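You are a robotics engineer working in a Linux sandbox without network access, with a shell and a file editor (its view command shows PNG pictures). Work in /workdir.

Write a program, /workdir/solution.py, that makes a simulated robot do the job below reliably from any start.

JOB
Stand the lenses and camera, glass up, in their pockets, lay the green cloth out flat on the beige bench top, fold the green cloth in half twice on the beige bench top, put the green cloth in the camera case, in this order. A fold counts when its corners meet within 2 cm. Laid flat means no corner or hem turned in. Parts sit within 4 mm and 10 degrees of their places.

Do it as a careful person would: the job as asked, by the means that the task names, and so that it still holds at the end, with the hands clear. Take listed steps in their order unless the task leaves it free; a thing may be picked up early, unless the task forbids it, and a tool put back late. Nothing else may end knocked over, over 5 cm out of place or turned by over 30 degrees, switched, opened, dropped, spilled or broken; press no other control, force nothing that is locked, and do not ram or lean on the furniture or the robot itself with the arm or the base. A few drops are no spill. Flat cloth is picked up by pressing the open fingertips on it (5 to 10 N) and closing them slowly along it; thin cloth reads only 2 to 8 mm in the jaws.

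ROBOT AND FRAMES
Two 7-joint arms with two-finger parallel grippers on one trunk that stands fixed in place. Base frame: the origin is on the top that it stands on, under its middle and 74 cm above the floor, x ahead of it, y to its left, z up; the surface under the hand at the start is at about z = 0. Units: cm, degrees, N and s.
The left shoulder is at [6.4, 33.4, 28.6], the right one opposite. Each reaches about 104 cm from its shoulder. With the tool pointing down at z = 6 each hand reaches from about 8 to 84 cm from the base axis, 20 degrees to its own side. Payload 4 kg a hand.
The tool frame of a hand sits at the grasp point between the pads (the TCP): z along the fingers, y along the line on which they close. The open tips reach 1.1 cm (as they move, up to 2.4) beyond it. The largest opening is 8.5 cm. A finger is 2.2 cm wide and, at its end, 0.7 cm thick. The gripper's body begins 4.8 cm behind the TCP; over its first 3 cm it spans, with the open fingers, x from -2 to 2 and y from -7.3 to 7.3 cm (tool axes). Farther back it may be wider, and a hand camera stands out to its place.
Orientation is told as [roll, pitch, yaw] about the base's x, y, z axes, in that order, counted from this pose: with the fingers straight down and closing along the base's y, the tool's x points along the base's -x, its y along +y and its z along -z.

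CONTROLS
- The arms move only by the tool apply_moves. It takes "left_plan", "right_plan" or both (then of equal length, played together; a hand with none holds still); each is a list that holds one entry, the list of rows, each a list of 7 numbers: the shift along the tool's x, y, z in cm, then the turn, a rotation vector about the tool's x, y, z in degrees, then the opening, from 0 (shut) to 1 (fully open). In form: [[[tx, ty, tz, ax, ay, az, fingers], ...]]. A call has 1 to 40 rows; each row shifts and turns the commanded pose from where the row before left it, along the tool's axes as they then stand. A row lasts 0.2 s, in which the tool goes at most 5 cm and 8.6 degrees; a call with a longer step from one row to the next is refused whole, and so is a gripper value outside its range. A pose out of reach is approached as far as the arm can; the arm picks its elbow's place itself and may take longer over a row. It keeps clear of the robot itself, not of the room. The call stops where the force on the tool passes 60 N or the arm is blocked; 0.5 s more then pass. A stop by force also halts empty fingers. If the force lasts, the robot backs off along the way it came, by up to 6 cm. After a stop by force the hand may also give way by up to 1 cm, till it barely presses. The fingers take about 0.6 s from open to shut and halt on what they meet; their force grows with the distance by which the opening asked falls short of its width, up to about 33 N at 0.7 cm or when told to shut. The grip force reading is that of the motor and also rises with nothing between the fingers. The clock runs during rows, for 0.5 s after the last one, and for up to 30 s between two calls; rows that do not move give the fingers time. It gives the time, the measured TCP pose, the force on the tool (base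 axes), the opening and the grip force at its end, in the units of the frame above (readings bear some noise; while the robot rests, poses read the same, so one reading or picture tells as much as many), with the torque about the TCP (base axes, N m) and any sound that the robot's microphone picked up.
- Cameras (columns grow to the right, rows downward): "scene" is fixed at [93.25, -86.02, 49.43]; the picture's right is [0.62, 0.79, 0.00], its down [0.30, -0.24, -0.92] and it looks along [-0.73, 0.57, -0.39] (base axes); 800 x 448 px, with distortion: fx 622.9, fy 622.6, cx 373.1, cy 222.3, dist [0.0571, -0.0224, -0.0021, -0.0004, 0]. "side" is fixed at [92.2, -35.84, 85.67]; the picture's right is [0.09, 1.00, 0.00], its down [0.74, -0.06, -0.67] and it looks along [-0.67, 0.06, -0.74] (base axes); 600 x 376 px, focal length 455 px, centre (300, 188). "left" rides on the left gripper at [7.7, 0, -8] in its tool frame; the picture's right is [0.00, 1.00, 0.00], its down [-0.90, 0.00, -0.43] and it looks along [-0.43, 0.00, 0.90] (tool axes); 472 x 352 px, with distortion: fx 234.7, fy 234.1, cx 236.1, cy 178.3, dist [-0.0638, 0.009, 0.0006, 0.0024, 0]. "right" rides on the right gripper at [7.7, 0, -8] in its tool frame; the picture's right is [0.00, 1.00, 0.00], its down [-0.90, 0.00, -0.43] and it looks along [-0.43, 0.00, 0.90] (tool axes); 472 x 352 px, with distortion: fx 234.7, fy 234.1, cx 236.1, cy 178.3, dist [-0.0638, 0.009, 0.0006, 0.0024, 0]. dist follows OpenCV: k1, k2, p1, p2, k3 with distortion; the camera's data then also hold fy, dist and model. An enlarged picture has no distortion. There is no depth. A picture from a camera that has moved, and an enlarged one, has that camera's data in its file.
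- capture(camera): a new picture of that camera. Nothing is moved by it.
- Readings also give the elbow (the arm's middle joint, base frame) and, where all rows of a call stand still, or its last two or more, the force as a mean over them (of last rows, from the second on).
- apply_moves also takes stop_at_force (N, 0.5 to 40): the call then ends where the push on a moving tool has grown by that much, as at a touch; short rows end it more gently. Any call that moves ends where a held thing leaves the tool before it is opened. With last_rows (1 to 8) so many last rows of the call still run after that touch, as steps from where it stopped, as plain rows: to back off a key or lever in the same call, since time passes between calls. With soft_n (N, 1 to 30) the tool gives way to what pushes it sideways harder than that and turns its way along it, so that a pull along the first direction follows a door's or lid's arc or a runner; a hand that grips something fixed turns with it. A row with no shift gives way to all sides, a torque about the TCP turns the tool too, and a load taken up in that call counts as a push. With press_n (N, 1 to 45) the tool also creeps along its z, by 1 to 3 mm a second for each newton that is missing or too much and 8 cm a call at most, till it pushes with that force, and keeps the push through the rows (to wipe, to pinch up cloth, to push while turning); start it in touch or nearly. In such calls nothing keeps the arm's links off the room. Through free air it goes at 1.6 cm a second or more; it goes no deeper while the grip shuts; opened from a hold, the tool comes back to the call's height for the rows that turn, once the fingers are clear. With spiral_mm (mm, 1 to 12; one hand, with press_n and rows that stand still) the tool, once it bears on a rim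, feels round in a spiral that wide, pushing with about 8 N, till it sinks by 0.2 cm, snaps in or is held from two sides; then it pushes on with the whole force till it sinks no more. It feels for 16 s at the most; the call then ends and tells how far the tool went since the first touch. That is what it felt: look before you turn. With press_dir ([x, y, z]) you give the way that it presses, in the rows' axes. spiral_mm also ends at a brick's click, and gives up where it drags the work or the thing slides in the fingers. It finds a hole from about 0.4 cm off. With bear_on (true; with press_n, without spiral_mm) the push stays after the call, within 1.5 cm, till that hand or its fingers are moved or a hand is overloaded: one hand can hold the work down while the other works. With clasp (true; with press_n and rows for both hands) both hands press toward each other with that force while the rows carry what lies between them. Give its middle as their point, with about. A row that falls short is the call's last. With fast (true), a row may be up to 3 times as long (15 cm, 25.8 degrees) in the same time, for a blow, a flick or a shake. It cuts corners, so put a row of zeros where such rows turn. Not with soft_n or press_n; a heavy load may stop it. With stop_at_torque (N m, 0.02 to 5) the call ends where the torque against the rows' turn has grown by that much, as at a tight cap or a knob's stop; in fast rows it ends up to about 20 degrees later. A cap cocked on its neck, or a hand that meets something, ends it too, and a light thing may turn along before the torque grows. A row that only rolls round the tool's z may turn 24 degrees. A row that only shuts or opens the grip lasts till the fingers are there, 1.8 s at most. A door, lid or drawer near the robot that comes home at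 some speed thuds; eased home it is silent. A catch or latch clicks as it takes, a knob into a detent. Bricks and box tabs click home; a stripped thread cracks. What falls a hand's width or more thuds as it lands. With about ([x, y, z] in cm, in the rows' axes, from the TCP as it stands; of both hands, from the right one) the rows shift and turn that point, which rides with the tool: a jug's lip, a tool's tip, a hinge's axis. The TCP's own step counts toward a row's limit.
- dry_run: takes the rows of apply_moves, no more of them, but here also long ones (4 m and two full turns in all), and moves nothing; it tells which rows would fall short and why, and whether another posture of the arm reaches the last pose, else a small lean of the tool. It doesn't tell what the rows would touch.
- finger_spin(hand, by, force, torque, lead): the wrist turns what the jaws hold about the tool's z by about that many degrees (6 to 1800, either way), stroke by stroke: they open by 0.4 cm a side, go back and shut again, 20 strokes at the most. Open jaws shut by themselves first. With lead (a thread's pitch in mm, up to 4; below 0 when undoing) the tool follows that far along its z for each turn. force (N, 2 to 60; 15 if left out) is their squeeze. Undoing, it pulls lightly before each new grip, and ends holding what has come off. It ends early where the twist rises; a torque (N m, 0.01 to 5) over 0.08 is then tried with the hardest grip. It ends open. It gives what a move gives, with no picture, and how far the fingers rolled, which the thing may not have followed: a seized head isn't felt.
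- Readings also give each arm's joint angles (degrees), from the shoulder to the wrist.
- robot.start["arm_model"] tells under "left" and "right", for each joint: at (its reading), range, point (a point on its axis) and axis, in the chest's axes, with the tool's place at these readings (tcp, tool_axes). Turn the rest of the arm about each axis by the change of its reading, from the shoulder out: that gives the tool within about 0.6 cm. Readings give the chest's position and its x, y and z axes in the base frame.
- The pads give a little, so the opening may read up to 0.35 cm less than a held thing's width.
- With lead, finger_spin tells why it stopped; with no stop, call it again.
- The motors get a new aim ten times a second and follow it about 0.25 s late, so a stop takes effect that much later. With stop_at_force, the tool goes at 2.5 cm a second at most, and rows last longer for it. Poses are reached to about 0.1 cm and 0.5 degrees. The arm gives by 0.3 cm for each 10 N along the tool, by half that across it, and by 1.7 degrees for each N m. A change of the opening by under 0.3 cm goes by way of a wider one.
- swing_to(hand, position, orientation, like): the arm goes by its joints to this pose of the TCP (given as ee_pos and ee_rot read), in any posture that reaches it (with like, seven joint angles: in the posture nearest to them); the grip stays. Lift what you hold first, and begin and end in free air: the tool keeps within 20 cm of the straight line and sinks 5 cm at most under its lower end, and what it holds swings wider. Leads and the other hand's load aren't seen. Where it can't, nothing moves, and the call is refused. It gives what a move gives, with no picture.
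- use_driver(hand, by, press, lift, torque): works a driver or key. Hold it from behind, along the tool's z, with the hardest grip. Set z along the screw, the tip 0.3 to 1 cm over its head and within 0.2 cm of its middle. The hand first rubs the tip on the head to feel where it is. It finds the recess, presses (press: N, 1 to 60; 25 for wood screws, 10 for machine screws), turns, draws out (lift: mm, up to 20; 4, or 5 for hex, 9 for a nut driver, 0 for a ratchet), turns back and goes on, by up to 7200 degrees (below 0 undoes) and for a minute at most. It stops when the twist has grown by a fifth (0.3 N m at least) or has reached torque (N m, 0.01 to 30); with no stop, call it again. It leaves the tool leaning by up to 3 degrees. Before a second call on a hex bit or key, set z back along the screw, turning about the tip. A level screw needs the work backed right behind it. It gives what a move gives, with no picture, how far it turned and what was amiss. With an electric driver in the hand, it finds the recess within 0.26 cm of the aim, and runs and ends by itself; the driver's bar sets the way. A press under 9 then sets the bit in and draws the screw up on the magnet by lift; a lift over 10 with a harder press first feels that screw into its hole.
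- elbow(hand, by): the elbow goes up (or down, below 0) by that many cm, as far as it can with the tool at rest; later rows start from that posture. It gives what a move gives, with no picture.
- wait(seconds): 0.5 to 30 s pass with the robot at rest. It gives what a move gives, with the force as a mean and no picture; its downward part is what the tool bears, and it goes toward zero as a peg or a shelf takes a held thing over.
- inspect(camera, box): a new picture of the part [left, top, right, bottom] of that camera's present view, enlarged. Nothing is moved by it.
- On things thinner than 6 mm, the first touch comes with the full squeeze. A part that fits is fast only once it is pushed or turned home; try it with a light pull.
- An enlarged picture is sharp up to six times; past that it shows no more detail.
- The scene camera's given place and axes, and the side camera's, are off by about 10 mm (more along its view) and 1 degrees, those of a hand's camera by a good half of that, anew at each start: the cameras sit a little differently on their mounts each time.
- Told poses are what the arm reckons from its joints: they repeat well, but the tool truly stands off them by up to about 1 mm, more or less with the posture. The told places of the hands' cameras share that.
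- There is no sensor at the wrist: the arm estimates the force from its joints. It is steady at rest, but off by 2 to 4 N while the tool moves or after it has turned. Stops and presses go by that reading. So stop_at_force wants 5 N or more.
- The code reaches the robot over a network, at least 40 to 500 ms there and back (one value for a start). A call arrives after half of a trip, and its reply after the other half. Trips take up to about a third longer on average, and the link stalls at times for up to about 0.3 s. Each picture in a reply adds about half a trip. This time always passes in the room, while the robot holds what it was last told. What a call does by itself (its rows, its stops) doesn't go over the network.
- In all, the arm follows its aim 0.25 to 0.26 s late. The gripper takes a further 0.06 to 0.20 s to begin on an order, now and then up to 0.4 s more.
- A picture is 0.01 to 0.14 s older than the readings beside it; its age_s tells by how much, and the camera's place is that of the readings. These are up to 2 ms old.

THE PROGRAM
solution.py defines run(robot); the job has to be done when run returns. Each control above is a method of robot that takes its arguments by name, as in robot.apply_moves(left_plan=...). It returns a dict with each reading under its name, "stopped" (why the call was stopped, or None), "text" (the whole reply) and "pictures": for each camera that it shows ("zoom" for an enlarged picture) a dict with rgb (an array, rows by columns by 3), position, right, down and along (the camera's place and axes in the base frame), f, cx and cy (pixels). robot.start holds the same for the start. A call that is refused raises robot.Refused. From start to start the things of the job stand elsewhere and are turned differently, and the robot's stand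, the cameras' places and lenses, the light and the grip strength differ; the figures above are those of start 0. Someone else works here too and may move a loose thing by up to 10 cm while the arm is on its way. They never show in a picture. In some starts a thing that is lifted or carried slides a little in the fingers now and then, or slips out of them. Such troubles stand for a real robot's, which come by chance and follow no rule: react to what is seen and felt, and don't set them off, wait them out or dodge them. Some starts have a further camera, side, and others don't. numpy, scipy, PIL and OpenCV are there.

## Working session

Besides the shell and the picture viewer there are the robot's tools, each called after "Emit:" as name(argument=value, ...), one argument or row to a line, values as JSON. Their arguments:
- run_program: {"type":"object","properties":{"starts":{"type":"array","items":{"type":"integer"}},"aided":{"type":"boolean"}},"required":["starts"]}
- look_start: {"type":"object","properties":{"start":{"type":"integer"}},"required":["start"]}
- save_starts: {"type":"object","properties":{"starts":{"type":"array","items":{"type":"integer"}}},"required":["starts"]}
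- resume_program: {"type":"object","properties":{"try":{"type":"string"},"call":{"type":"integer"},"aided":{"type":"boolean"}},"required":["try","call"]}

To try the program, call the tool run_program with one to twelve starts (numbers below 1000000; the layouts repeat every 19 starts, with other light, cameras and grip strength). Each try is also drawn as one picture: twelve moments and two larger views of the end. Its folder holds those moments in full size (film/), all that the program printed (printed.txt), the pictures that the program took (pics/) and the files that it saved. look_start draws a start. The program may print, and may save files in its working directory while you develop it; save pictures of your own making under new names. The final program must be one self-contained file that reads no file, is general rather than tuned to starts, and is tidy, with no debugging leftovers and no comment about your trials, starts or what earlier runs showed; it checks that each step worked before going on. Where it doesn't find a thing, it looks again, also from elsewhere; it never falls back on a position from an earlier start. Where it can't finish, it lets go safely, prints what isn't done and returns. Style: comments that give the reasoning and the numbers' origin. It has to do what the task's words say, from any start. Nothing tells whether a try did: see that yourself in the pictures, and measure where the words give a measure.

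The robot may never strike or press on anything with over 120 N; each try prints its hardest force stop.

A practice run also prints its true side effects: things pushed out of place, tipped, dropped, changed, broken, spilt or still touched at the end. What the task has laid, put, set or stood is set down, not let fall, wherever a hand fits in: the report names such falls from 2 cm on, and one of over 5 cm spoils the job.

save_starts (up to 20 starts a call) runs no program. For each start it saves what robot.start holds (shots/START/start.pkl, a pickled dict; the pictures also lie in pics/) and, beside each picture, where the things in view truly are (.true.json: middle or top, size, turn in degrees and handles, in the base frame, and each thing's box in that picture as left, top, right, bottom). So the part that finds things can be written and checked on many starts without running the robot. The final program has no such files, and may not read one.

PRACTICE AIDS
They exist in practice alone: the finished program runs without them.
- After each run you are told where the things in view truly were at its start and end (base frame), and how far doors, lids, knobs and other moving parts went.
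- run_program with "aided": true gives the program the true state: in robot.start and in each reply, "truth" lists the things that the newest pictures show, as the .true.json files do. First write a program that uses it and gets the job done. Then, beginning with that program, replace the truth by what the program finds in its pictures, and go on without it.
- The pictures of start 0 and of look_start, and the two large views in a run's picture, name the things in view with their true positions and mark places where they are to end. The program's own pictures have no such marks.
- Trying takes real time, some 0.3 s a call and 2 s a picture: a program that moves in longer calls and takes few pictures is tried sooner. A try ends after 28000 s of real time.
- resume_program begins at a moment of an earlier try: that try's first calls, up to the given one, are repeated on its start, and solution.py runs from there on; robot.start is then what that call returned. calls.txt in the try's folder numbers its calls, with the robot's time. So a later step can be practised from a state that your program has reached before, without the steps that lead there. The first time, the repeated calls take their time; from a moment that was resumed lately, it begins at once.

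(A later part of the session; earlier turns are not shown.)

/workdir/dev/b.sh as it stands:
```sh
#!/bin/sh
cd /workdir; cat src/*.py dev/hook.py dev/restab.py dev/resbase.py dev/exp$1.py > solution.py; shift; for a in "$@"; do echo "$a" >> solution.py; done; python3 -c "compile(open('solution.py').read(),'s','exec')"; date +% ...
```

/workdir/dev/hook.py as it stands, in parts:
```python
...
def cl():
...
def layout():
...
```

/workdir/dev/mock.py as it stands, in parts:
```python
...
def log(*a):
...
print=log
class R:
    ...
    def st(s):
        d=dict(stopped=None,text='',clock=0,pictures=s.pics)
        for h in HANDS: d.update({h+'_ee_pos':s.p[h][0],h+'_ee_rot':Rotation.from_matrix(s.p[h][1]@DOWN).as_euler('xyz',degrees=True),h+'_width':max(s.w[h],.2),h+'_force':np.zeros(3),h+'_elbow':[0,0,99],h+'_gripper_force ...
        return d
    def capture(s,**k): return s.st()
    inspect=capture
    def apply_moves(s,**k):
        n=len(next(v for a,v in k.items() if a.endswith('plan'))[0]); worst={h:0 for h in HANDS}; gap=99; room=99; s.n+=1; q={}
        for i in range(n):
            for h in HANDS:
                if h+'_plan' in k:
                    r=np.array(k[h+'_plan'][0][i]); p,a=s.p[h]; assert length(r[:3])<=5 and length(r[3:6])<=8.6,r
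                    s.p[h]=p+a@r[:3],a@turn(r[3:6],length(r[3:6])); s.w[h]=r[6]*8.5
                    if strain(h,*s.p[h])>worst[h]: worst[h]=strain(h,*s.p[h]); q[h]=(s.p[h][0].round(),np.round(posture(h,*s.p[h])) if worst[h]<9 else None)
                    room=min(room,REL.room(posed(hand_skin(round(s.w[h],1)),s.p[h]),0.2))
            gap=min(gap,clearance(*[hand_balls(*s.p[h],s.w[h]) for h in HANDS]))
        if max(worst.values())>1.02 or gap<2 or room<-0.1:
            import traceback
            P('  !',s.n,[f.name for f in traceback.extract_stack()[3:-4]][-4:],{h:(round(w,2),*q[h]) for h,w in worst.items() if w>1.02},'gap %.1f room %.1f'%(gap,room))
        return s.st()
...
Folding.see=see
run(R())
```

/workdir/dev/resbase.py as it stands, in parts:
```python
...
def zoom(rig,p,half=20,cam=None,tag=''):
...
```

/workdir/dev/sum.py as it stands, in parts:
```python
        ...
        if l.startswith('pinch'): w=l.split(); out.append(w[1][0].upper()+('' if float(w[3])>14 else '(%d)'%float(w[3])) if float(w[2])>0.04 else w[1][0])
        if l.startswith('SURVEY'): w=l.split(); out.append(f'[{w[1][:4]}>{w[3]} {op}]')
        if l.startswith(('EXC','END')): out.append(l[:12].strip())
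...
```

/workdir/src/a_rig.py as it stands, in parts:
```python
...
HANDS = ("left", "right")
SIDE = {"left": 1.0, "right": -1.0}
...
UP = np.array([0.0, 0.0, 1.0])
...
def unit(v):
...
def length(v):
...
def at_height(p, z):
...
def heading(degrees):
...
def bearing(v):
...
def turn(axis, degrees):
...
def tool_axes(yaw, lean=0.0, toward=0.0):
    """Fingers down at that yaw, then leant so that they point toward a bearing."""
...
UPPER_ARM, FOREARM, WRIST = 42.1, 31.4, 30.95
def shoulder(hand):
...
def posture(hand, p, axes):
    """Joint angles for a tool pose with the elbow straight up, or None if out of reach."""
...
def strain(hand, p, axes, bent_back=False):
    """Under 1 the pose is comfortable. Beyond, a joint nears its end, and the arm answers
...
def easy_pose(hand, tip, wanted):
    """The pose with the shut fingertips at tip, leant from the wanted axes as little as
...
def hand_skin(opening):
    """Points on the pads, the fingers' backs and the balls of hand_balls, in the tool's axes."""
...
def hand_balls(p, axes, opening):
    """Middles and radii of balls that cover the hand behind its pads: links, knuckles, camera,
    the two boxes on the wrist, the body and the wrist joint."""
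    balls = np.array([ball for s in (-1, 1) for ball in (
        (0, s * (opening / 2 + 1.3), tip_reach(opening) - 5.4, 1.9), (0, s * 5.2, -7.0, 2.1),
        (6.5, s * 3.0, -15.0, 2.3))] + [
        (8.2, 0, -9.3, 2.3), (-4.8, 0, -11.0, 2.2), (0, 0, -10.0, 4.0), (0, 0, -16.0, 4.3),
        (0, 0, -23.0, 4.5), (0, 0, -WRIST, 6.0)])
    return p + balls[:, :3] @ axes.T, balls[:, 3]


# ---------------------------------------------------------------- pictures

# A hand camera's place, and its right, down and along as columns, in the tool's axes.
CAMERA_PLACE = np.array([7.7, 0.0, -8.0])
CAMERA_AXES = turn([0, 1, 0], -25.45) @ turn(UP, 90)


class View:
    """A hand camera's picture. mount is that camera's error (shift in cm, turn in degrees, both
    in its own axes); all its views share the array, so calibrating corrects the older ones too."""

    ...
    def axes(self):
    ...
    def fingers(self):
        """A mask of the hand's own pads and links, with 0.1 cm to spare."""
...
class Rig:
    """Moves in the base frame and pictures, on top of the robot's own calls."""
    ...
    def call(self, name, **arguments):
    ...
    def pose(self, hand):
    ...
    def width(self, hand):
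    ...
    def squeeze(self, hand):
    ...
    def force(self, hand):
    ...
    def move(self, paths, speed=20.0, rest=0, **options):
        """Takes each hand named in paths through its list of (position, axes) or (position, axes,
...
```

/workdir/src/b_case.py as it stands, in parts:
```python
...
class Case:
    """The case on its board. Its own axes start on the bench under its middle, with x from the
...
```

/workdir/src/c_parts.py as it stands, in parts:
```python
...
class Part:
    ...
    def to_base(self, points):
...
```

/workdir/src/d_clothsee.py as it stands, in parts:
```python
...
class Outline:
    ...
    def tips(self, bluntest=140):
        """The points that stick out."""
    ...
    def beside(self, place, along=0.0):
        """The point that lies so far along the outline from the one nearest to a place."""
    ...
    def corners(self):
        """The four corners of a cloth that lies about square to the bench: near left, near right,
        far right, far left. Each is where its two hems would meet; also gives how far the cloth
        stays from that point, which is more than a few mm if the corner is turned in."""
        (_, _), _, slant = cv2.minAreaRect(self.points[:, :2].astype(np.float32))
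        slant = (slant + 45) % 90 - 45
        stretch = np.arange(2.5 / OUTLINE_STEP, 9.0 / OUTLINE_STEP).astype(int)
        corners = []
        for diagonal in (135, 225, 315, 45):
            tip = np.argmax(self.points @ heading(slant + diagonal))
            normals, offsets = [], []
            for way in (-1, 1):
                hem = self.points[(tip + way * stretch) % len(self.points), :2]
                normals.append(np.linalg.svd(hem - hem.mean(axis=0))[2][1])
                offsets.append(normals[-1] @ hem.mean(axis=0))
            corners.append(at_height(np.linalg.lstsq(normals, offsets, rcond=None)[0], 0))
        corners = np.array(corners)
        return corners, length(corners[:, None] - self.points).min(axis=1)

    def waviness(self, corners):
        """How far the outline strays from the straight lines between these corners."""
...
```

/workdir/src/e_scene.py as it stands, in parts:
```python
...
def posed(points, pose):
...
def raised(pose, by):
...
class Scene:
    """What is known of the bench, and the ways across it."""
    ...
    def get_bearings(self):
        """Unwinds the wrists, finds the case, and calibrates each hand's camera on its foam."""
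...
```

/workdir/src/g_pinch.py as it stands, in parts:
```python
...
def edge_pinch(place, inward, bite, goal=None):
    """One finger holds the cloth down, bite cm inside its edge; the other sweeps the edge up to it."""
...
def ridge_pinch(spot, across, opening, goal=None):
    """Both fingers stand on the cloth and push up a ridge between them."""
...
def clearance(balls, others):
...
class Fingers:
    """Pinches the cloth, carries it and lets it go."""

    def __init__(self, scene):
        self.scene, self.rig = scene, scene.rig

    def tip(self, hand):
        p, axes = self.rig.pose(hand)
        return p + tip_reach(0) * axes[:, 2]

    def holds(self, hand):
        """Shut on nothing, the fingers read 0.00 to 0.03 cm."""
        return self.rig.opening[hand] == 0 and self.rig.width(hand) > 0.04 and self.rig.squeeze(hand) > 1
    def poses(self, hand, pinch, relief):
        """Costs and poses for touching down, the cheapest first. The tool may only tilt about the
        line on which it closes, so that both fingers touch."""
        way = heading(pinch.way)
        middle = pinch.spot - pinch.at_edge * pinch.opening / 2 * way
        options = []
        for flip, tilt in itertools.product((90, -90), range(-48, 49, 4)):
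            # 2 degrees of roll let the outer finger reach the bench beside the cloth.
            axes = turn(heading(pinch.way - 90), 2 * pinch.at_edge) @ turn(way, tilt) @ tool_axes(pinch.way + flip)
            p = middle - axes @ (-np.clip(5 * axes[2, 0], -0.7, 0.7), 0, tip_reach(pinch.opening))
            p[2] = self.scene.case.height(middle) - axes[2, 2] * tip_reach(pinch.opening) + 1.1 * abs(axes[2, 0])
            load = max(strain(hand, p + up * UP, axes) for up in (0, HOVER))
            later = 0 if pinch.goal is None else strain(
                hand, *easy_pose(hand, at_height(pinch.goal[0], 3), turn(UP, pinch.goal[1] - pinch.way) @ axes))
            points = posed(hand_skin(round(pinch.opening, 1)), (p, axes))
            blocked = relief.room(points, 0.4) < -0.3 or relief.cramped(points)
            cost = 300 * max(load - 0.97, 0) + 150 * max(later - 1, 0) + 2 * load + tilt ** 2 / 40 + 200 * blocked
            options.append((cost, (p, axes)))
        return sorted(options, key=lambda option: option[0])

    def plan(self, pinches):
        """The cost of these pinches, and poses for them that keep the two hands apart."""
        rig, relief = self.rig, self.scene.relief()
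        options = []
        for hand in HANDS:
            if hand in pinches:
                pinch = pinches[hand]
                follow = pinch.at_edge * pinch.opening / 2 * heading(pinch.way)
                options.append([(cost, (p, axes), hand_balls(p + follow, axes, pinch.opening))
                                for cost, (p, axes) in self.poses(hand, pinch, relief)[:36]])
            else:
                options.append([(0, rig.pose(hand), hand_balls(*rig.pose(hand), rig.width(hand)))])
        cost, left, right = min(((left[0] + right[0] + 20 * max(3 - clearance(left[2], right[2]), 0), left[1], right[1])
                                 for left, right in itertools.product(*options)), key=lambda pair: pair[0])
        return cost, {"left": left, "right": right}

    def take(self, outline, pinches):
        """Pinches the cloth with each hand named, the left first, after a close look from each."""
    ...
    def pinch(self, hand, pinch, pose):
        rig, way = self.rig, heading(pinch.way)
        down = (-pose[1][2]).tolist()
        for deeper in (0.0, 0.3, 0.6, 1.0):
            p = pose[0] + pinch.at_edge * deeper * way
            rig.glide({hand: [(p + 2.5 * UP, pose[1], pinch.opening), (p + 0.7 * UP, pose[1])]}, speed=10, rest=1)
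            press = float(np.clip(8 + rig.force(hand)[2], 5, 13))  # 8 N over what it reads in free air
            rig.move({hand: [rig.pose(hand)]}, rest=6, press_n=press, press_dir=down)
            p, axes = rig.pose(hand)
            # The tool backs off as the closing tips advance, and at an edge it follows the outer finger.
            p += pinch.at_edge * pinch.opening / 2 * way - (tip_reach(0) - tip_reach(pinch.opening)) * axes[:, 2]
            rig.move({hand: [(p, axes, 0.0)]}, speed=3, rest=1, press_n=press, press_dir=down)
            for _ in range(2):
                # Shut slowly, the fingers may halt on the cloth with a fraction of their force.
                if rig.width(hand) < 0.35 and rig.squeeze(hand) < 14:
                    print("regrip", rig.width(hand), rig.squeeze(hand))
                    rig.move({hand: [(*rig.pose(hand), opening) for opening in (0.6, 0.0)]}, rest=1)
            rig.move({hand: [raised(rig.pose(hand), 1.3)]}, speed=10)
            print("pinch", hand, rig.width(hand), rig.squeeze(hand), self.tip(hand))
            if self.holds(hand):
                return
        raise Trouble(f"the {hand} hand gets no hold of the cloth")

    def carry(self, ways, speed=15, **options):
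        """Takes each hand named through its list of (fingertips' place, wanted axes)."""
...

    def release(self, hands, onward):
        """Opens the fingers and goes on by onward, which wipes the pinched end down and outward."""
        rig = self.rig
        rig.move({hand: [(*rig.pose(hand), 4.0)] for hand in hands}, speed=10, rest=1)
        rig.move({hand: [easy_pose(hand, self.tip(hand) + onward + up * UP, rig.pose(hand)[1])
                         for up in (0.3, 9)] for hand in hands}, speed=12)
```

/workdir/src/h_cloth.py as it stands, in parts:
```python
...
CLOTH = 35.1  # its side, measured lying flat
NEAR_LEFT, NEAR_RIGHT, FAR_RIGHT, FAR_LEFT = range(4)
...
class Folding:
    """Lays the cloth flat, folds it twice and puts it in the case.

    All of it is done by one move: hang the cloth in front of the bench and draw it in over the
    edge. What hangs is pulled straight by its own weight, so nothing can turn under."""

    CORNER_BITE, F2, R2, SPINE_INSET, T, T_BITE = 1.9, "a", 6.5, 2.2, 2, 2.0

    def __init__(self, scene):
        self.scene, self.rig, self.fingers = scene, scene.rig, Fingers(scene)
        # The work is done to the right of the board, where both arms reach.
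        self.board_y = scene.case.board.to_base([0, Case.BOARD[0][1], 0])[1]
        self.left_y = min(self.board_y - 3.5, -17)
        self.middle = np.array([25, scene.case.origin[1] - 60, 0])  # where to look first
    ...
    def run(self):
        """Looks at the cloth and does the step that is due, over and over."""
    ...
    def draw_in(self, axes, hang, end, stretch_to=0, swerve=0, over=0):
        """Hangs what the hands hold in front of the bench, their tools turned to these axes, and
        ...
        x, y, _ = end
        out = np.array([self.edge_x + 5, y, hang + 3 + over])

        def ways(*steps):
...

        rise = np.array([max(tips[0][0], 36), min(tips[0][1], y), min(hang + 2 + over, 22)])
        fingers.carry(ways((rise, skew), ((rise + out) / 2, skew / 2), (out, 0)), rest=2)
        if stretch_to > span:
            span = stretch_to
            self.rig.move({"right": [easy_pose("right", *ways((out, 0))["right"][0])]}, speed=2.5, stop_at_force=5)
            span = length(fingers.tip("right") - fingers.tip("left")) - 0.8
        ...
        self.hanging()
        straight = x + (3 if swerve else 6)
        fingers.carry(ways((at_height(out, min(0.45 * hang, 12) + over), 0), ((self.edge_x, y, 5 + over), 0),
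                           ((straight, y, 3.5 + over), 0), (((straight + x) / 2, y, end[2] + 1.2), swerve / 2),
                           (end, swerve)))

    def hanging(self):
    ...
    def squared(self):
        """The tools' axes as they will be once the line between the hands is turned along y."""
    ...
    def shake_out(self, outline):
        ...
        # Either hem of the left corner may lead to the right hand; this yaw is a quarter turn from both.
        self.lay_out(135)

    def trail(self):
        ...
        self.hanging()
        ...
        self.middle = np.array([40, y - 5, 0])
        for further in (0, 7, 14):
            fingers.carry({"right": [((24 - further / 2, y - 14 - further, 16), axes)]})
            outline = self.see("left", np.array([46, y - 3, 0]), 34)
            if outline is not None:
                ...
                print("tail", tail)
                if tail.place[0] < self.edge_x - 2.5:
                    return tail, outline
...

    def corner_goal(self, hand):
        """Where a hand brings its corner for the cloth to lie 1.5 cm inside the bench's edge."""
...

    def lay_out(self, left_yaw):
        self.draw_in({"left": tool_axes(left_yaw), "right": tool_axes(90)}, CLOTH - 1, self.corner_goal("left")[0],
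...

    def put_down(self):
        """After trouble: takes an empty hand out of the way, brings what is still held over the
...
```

View /workdir/dev/m.png

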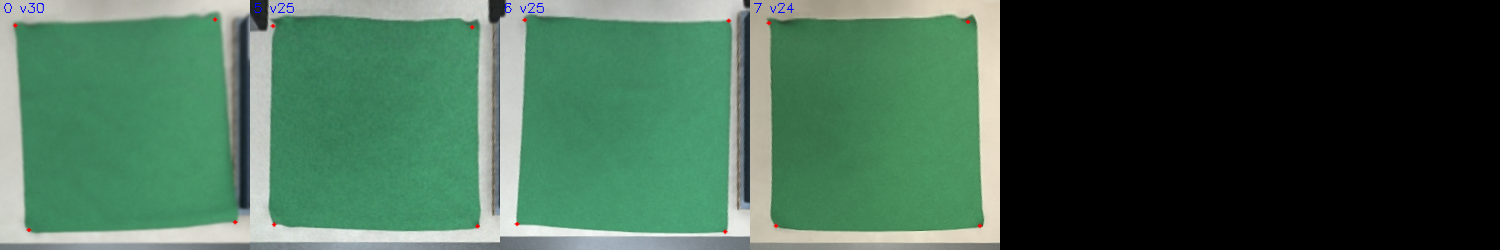

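```bash
cd /workdir && python3 - <<'EOF'
import re
def sub(path,a,b,n=1):
    s=open(path).read(); assert s.count(a)>=1,(path,a); open(path,'w').write(s.replace(a,b) if n==0 else s.replace(a,b,n))
A='src/a_rig.py'; G='src/g_pinch.py'; H='src/h_cloth.py'
sub(A,'''    return p + balls[:, :3] @ axes.T, balls[:, 3]
''','''    return p + balls[:, :3] @ axes.T, balls[:, 3]


def arm_balls(hand, p, axes, opening):
    """hand_balls and more of them along the arm. The robot keeps its links' axes 11 cm apart."""
    middles, radii = hand_balls(p, axes, opening)
    q = posture(hand, p, axes)
    if q is None:
        return middles, radii
    elbow = shoulder(hand) + UPPER_ARM * turn(heading(90 - SIDE[hand] * q[0]), q[1]) @ UP
    links = np.vstack([np.linspace(shoulder(hand), elbow, 10), np.linspace(elbow, middles[-1], 7)])
    return np.vstack([middles, links]), np.r_[radii, np.full(len(links), 5.5)]
''')
sub(G,'''            later = 0 if pinch.goal is None else strain(
                hand, *easy_pose(hand, at_height(pinch.goal[0], 3), turn(UP, pinch.goal[1] - pinch.way) @ axes))
''','''            later = 0
            if pinch.goal is not None and load < 2:
                goal = easy_pose(hand, at_height(pinch.goal[0], 3), turn(UP, pinch.goal[1] - pinch.way) @ axes)
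                later = strain(hand, *goal)
                # A last joint that has to go the long way round would wring the cloth.
                if later < 2 and abs(posture(hand, *goal)[6] - posture(hand, p, axes)[6]) > 180:
                    later = 3
''')
sub(G,"hand_balls(p + follow, axes, pinch.opening))","arm_balls(hand, p + follow, axes, pinch.opening))")
sub(G,"hand_balls(*rig.pose(hand), rig.width(hand)))","arm_balls(hand, *rig.pose(hand), rig.width(hand)))")
sub(G,"press = float(np.clip(8 + rig.force(hand)[2], 5, 13))  # 8 N over what it reads in free air",
"press = float(np.clip(rig.force(hand)[2], -3, 5)) + (8 if pinch.at_edge else self.RIDGE_PRESS)")
sub(G,'''            for _ in range(2):
                # Shut slowly, the fingers may halt on the cloth with a fraction of their force.
                if rig.width(hand) < 0.35 and rig.squeeze(hand) < 14:
                    print("regrip", rig.width(hand), rig.squeeze(hand))
                    rig.move({hand: [(*rig.pose(hand), opening) for opening in (0.6, 0.0)]}, rest=1)
            rig.move({hand: [raised(rig.pose(hand), 1.3)]}, speed=10)
''','''            rig.move({hand: [raised(rig.pose(hand), 0.1 + 0.08 * press)]}, rest=1)  # just takes the load off
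            for _ in range(2):
                # Shut slowly, the fingers may halt on the cloth with a fraction of their force.
                if rig.squeeze(hand) < 14:
                    print("regrip", rig.width(hand), rig.squeeze(hand))
                    rig.move({hand: [(*rig.pose(hand), opening) for opening in (rig.width(hand) + 0.4, 0.0)]}, rest=1)
            rig.move({hand: [raised(rig.pose(hand), 0.7)]})
''')
sub(G,'''    """Pinches the cloth, carries it and lets it go."""
''','''    """Pinches the cloth, carries it and lets it go."""

    RIDGE_PRESS = 8
''')
sub(G,'''    def release(self, hands, onward):
        """Opens the fingers and goes on by onward, which wipes the pinched end down and outward."""
        rig = self.rig
        rig.move({hand: [(*rig.pose(hand), 4.0)] for hand in hands}, speed=10, rest=1)
        rig.move({hand: [easy_pose(hand, self.tip(hand) + onward + up * UP, rig.pose(hand)[1])
                         for up in (0.3, 9)] for hand in hands}, speed=12)
''','''    def release(self, hands, onward, smooth=False):
        """Opens the fingers and goes on by onward, which tips the pinched end over and outward.
        With smooth, the trailing finger goes as far again, low enough to stroke it flat."""
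        rig = self.rig
        rig.move({hand: [(*rig.pose(hand), 4.0)] for hand in hands}, speed=10, rest=1)
        ways = {}
        for hand in hands:
            steps = ((1, -0.5), (1.4, -1), (2, -1), (2, 9)) if smooth else ((1, 0.3), (1, 9))
            ways[hand] = [easy_pose(hand, self.tip(hand) + far * onward + up * UP, rig.pose(hand)[1])
                          for far, up in steps]
            ways[hand][1:-1] = [raised(pose, 0.2 - posed(hand_skin(4.0), pose)[:, 2].min()) for pose in ways[hand][1:-1]]
        rig.move(ways, speed=12)
''')
s=open(H).read()
s=s.replace('''    CORNER_BITE, F2, R2, SPINE_INSET, T, T_BITE = 1.9, "a", 6.5, 2.2, 2, 2.0
''','''    CORNER_BITE, HEM_BITE, R1, R2, T_BITE, SWERVE, ROUNDS = 2.4, 2.2, 3.5, 6.5, 2.0, -50, 14
''')
s=s.replace('''        out = np.array([self.edge_x + 5, y, hang + 3 + over])
''','''        aside = 0.08 * swerve  # so that the hand on the inside of the curve doesn't back up
        out = np.array([self.edge_x + 5, y + aside, hang + 3 + over])
''')
s=s.replace('''        rise = np.array([max(tips[0][0], 36), min(tips[0][1], y), min(hang + 2 + over, 22)])
''','''        rise = np.array([max(tips[0][0], 40), min((tips[0][1] + y) / 2, y), min(hang + 2 + over, 22)])
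''')
s=s.replace("stop_at_force=5","stop_at_force=8")
s=s.replace('''        straight = x + (3 if swerve else 6)
        fingers.carry(ways((at_height(out, min(0.45 * hang, 12) + over), 0), ((self.edge_x, y, 5 + over), 0),
                           ((straight, y, 3.5 + over), 0), (((straight + x) / 2, y, end[2] + 1.2), swerve / 2),
                           (end, swerve)))
''','''        last = ([((x - 1, out[1], 3.5), 0), ((x - 2, y + 0.8 * aside, 3.2), swerve / 3),
                 ((x - 1.6, y + 0.4 * aside, 3.0), swerve / 1.5)] if swerve else
                [((x + 6, y, 3.5 + over), 0), ((x + 3, y, end[2] + 1.2), 0)])
        fingers.carry(ways((at_height(out, min(0.45 * hang, 12) + over), 0), ((self.edge_x, out[1], 5 + over), 0),
                           *last, (end, swerve)))
''')
s=s.replace('''        self.lay_out(135)
''','''        self.draw_in({"left": tool_axes(self.LEFT_YAW), "right": tool_axes(90)}, CLOTH - 1, self.corner_goal("left")[0],
                     stretch_to=CLOTH - 3)
        self.smooth_out()
''')
s=s.replace('''        for further in (0, 7, 14):
            fingers.carry({"right": [((24 - further / 2, y - 14 - further, 16), axes)]})
''','''        for z in (19, 25, 31):
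            fingers.carry({"right": [((24, y - 14, z), axes)]})
''').replace("if tail.place[0] < self.edge_x - 2.5:","if tail.place[0] < self.edge_x - 5:")
a=s.index("    def lay_out(self"); b=s.index("    def put_down(self")
s=s[:a]+'''    def smooth_out(self):
        self.fingers.release(HANDS, 2.5 * heading(180), smooth=True)
        self.middle = np.array([self.edge_x - 2 - CLOTH / 2, self.left_y - CLOTH / 2, 0])

    def lay_again(self, outline):
        """Lays the cloth out by its far hem, which the last laying left straight."""
        corners, gaps = outline.corners()
        hem = corners[FAR_RIGHT] - corners[FAR_LEFT]
        # The fingers keep off a corner or side that is turned in, or they would crease it so.
        insets = 1.8 + np.maximum(1.4 * gaps - 0.7, 0) + max(CLOTH - 0.7 - length(hem), 0)
        self.fingers.take(outline, {
            hand: edge_pinch(outline.beside(corners[k] + SIDE[hand] * insets[k] * unit(hem)).place,
                             bearing(hem) - 90, self.HEM_BITE, self.corner_goal(hand))
            for hand, k in zip(HANDS, (FAR_LEFT, FAR_RIGHT))})
        self.draw_in(self.squared(), CLOTH - self.HEM_BITE,
                     (self.edge_x - 1.5 - CLOTH + self.HEM_BITE, self.left_y - insets[FAR_LEFT], 1.8))
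        self.smooth_out()

    def fold(self, outline, ends, opening, end_x, swerve=0):
        """Lifts the line between these two points of the outline, the left hand's first. Both
        halves then hang from it, corner to corner, and are laid down together."""
        line = ends[1] - ends[0]
        spots = ends[0] + 2.2 * unit(line), ends[1] - 2.2 * unit(line)
        end = np.array([end_x, self.left_y - 1.5, 1.8])
        self.fingers.take(outline, {
            hand: ridge_pinch(spot, bearing(line) + 90, opening,
                              (end + length(spot - spots[0]) * heading(swerve - 90), swerve))
            for hand, spot in zip(HANDS, spots)})
        self.draw_in(self.squared(), (CLOTH - opening) / 2, end, swerve=swerve)
        self.middle = at_height(sum(map(self.fingers.tip, HANDS)) / 2 + (CLOTH / 4 - opening / 2) * heading(swerve), 0)
        self.fingers.release(HANDS, 2.5 * heading(180 + swerve))

    def halve(self, outline):
        c, _ = outline.corners()
        self.fold(outline, ((c[NEAR_LEFT] + c[FAR_LEFT]) / 2, (c[NEAR_RIGHT] + c[FAR_RIGHT]) / 2), self.R1,
                  self.edge_x - 14, self.SWERVE)

    def quarter(self, outline):
        c, _ = outline.corners()
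        self.fold(outline, ((c[NEAR_LEFT] + c[NEAR_RIGHT]) / 2, (c[FAR_LEFT] + c[FAR_RIGHT]) / 2), self.R2,
                  self.edge_x - 18)

    def pack(self, outline):
        """Lifts the folded cloth by its last fold and draws it into the case over the rim."""
        c, _ = outline.corners()
        line = c[NEAR_RIGHT] - c[NEAR_LEFT]
        bay = self.scene.case.to_base([*np.mean(Case.BAY, axis=0), 0])
        half = length(line) / 2 - 2.1
        goals = {hand: bay + (-7.1, SIDE[hand] * half, Case.BAY_Z + 2) for hand in HANDS}
        self.fingers.take(outline, {
            hand: edge_pinch(outline.beside(c[NEAR_LEFT] + line / 2 - SIDE[hand] * half * unit(line)).place,
                             bearing(line) + 90, self.T_BITE, (goal, 0)) for hand, goal in goals.items()})
        self.draw_in(self.squared(), CLOTH / 2 - 1, goals["left"], over=3)
        self.middle = bay
        self.fingers.release(HANDS, 0)

'''+s[b:]
s=s.replace("SWERVE, ROUNDS = 2.4, 2.2, 3.5, 6.5, 2.0, -50, 14","SWERVE, ROUNDS, LEFT_YAW = 2.4, 2.2, 3.5, 6.5, 2.0, -50, 14, 135")
open(H,'w').write(s)
sub('src/d_clothsee.py',"slant = (slant + 45) % 90 - 45","slant = (slant + 68) % 90 - 68")
EOF
cat > dev/exp7.py <<'EOF'

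def ridge_log(F,hand):
    F.rig.call('capture',camera='scene'); t=cl(); k=np.array(t['own_corners']); log('RIDGE',hand,np.sort(length((k-F.tip(hand))[:,:2])))
_pinch=Fingers.pinch
def _p(self,hand,pinch,pose):
    _pinch(self,hand,pinch,pose)
    if not pinch.at_edge: ridge_log(self,hand)
Fingers.pinch=_p
class X(Folding):
    ROUNDS=9
    def hanging(self):
        if self.last in('halve','quarter','pack'): zoom(self.rig,sum(map(self.fingers.tip,HANDS))/2-7*UP,22,tag=self.last)
        else: self.rig.call('capture',camera='scene'); cl()
    def judge(self,o):
        s=Folding.judge(self,o); t=cl(); c,g=o.corners(); k=np.array(t['own_corners']); D=np.sort(length(k[:,None]-k),axis=1)
        log('SURVEY',self.last,'->',s,'miss %.1f'%(D[:,1].max() if self.last=='halve' else D.max()),'area %.0f'%o.area,'gaps',g,'sides',length(c-np.roll(c,-1,0)),'wav %.2f'%o.waviness(c),c[:,:2].round(1).tolist())
        if s==0 and self.last in('quarter','pack') or s==0 and _t.time()-_T0>1500: raise SystemExit
        return s
    last='heap'
def _w(n):
    def f(self,*a):
        self.last=n; return getattr(Folding,n)(self,*a)
    setattr(X,n,f)
for n in 'shake_out lay_again halve quarter pack put_down'.split(): _w(n)
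def go(robot):
    for t in robot.start.get('truth',[]):
        if 'centre' in t: _TR[t['name']]=t
    rig=Rig(robot); scene=Scene(rig); scene.get_bearings(); f=X(scene)
    rig.call('capture',camera='scene'); i=layout()%12
    f.fingers.RIDGE_PRESS=(8,14)[i%2]; f.R2=(5.2,6.5)[i//2%2]; f.T_BITE=(2.0,2.8,2.0)[i//4]; f.LEFT_YAW=(135,165,105)[i%3]
    log('VARIANT',f.fingers.RIDGE_PRESS,f.R2,f.T_BITE,f.LEFT_YAW)
    f.run(); log('END',f.stage)
EOF
python3 - <<'EOF'
s=open('/workdir/dev/mock.py').read()
s=s.replace("clearance(*[hand_balls(*s.p[h],s.w[h]) for h in HANDS])","clearance(*[arm_balls(h,*s.p[h],s.w[h]) for h in HANDS])")
s=s.replace("run(R())","zoom=lambda *a,**k:None\ncl=lambda:dict(own_corners=np.zeros((4,3)))\nrun(R())")
s=s.replace("        if max(worst.values())>1.02","        for h in HANDS:\n            if h+'_plan' in k and s.w[h]==0 and abs(sum(r[5] for r in k[h+'_plan'][0]))>60: P('  roll',s.n,h,round(sum(r[5] for r in k[h+'_plan'][0])))\n        if max(worst.values())>1.02")
open('/workdir/dev/mock.py','w').write(s)
s=open('/workdir/dev/sum.py').read()
s=s.replace("out.append(f'[{w[1][:4]}>{w[3]} {op}]')","out.append(f'[{w[1][:4]}>{w[3]} {op}'+(' m'+w[5] if w[1] in('halve','quarter','pack') else '')+']')")
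open('/workdir/dev/sum.py','w').write(s)
EOF
export OMP_NUM_THREADS=1; dev/b.sh 7; python3 dev/mock.py -9 2 | cut -c1-330; python3 dev/mock.py 21 3 | cut -c1-330;  python3 dev/mock.py -9 2 v | grep "^take" | sed 's/.*} //' 
```

```text
05:56:45
VARIANT 8 6.5 2.0 105
SURVEY heap -> 0
  roll 20 left -70
  roll 32 left 76
  ! 36 ['shake_out', 'smooth_out', 'rel', 'release'] {'left': (np.float64(1.11), array([ 17., -26.,   3.]), array([ 80.,  46.,   0., 103.,  21.,   6., -25.]))} gap 3.9 room 0.2
  ! 37 ['survey', 'make_room', 'travel', 'glide'] {'left': (np.float64(1.06), array([ 17., -25.,  13.]), array([ 80.,  34.,   0., 105.,  13.,  11., -17.]))} gap 4.0 room 7.5
SURVEY shake_out -> 0
  ! 54 ['lay_again', 'smooth_out', 'rel', 'release'] {'left': (np.float64(1.04), array([ 18., -25.,   3.]), array([ 75.,  46.,   0., 102., -34.,  10.,  47.]))} gap 4.9 room 0.2
SURVEY lay_again -> 1
SURVEY halve -> 2
SURVEY quarter -> 3
  ! 106 ['pack', 'draw_in', 'carry', 'glide'] {} gap 1.7 room 1.6
  ! 107 ['f', 'pack', 'rel', 'release'] {} gap 1.7 room 1.5
  ! 108 ['f', 'pack', 'rel', 'release'] {} gap 1.7 room 1.9
  ! 109 ['survey', 'make_room', 'travel', 'glide'] {} gap 1.7 room 10.8
SURVEY pack -> 4
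END 4
VARIANT 14 6.5 2.0 135
SURVEY heap -> 0
  roll 20 left -72
SURVEY shake_out -> 0
SURVEY lay_again -> 1
SURVEY halve -> 2
SURVEY quarter -> 3
SURVEY pack -> 4
END 4
0.9759053184373583 [(array([-0.64,  1.89,  0.  ]), 108.6926186571612)]
11.668381259928587 [(array([-19.69,  -4.03,   0.  ]), 107.39751179450067)]
1.2306379077477423 [(array([ 0.05,  2.  , -0.  ]), 88.5490729797327)]
6.417386851265649 [(array([-12.  ,   1.97,   0.  ]), 90.21022958165905), (array([-0.,  2.,  0.]), 90.00000000000001)]
2.67397325782762 [(array([ 0., -0.,  0.]), 89.99999999999999), (array([ 0., -0.,  0.]), 89.99999999999999)]
22.67651758486831 [(array([-15.32, -12.86,   0.  ]), 129.99999999999991), (array([15.32, 12.86, -0.  ]), 129.99999999999991)]
22.567731228085965 [(array([-12.  ,  -1.97,   0.  ]), 89.78977041834108), (array([24.  , -1.88,  0.  ]), 90.42515434340787)]
```

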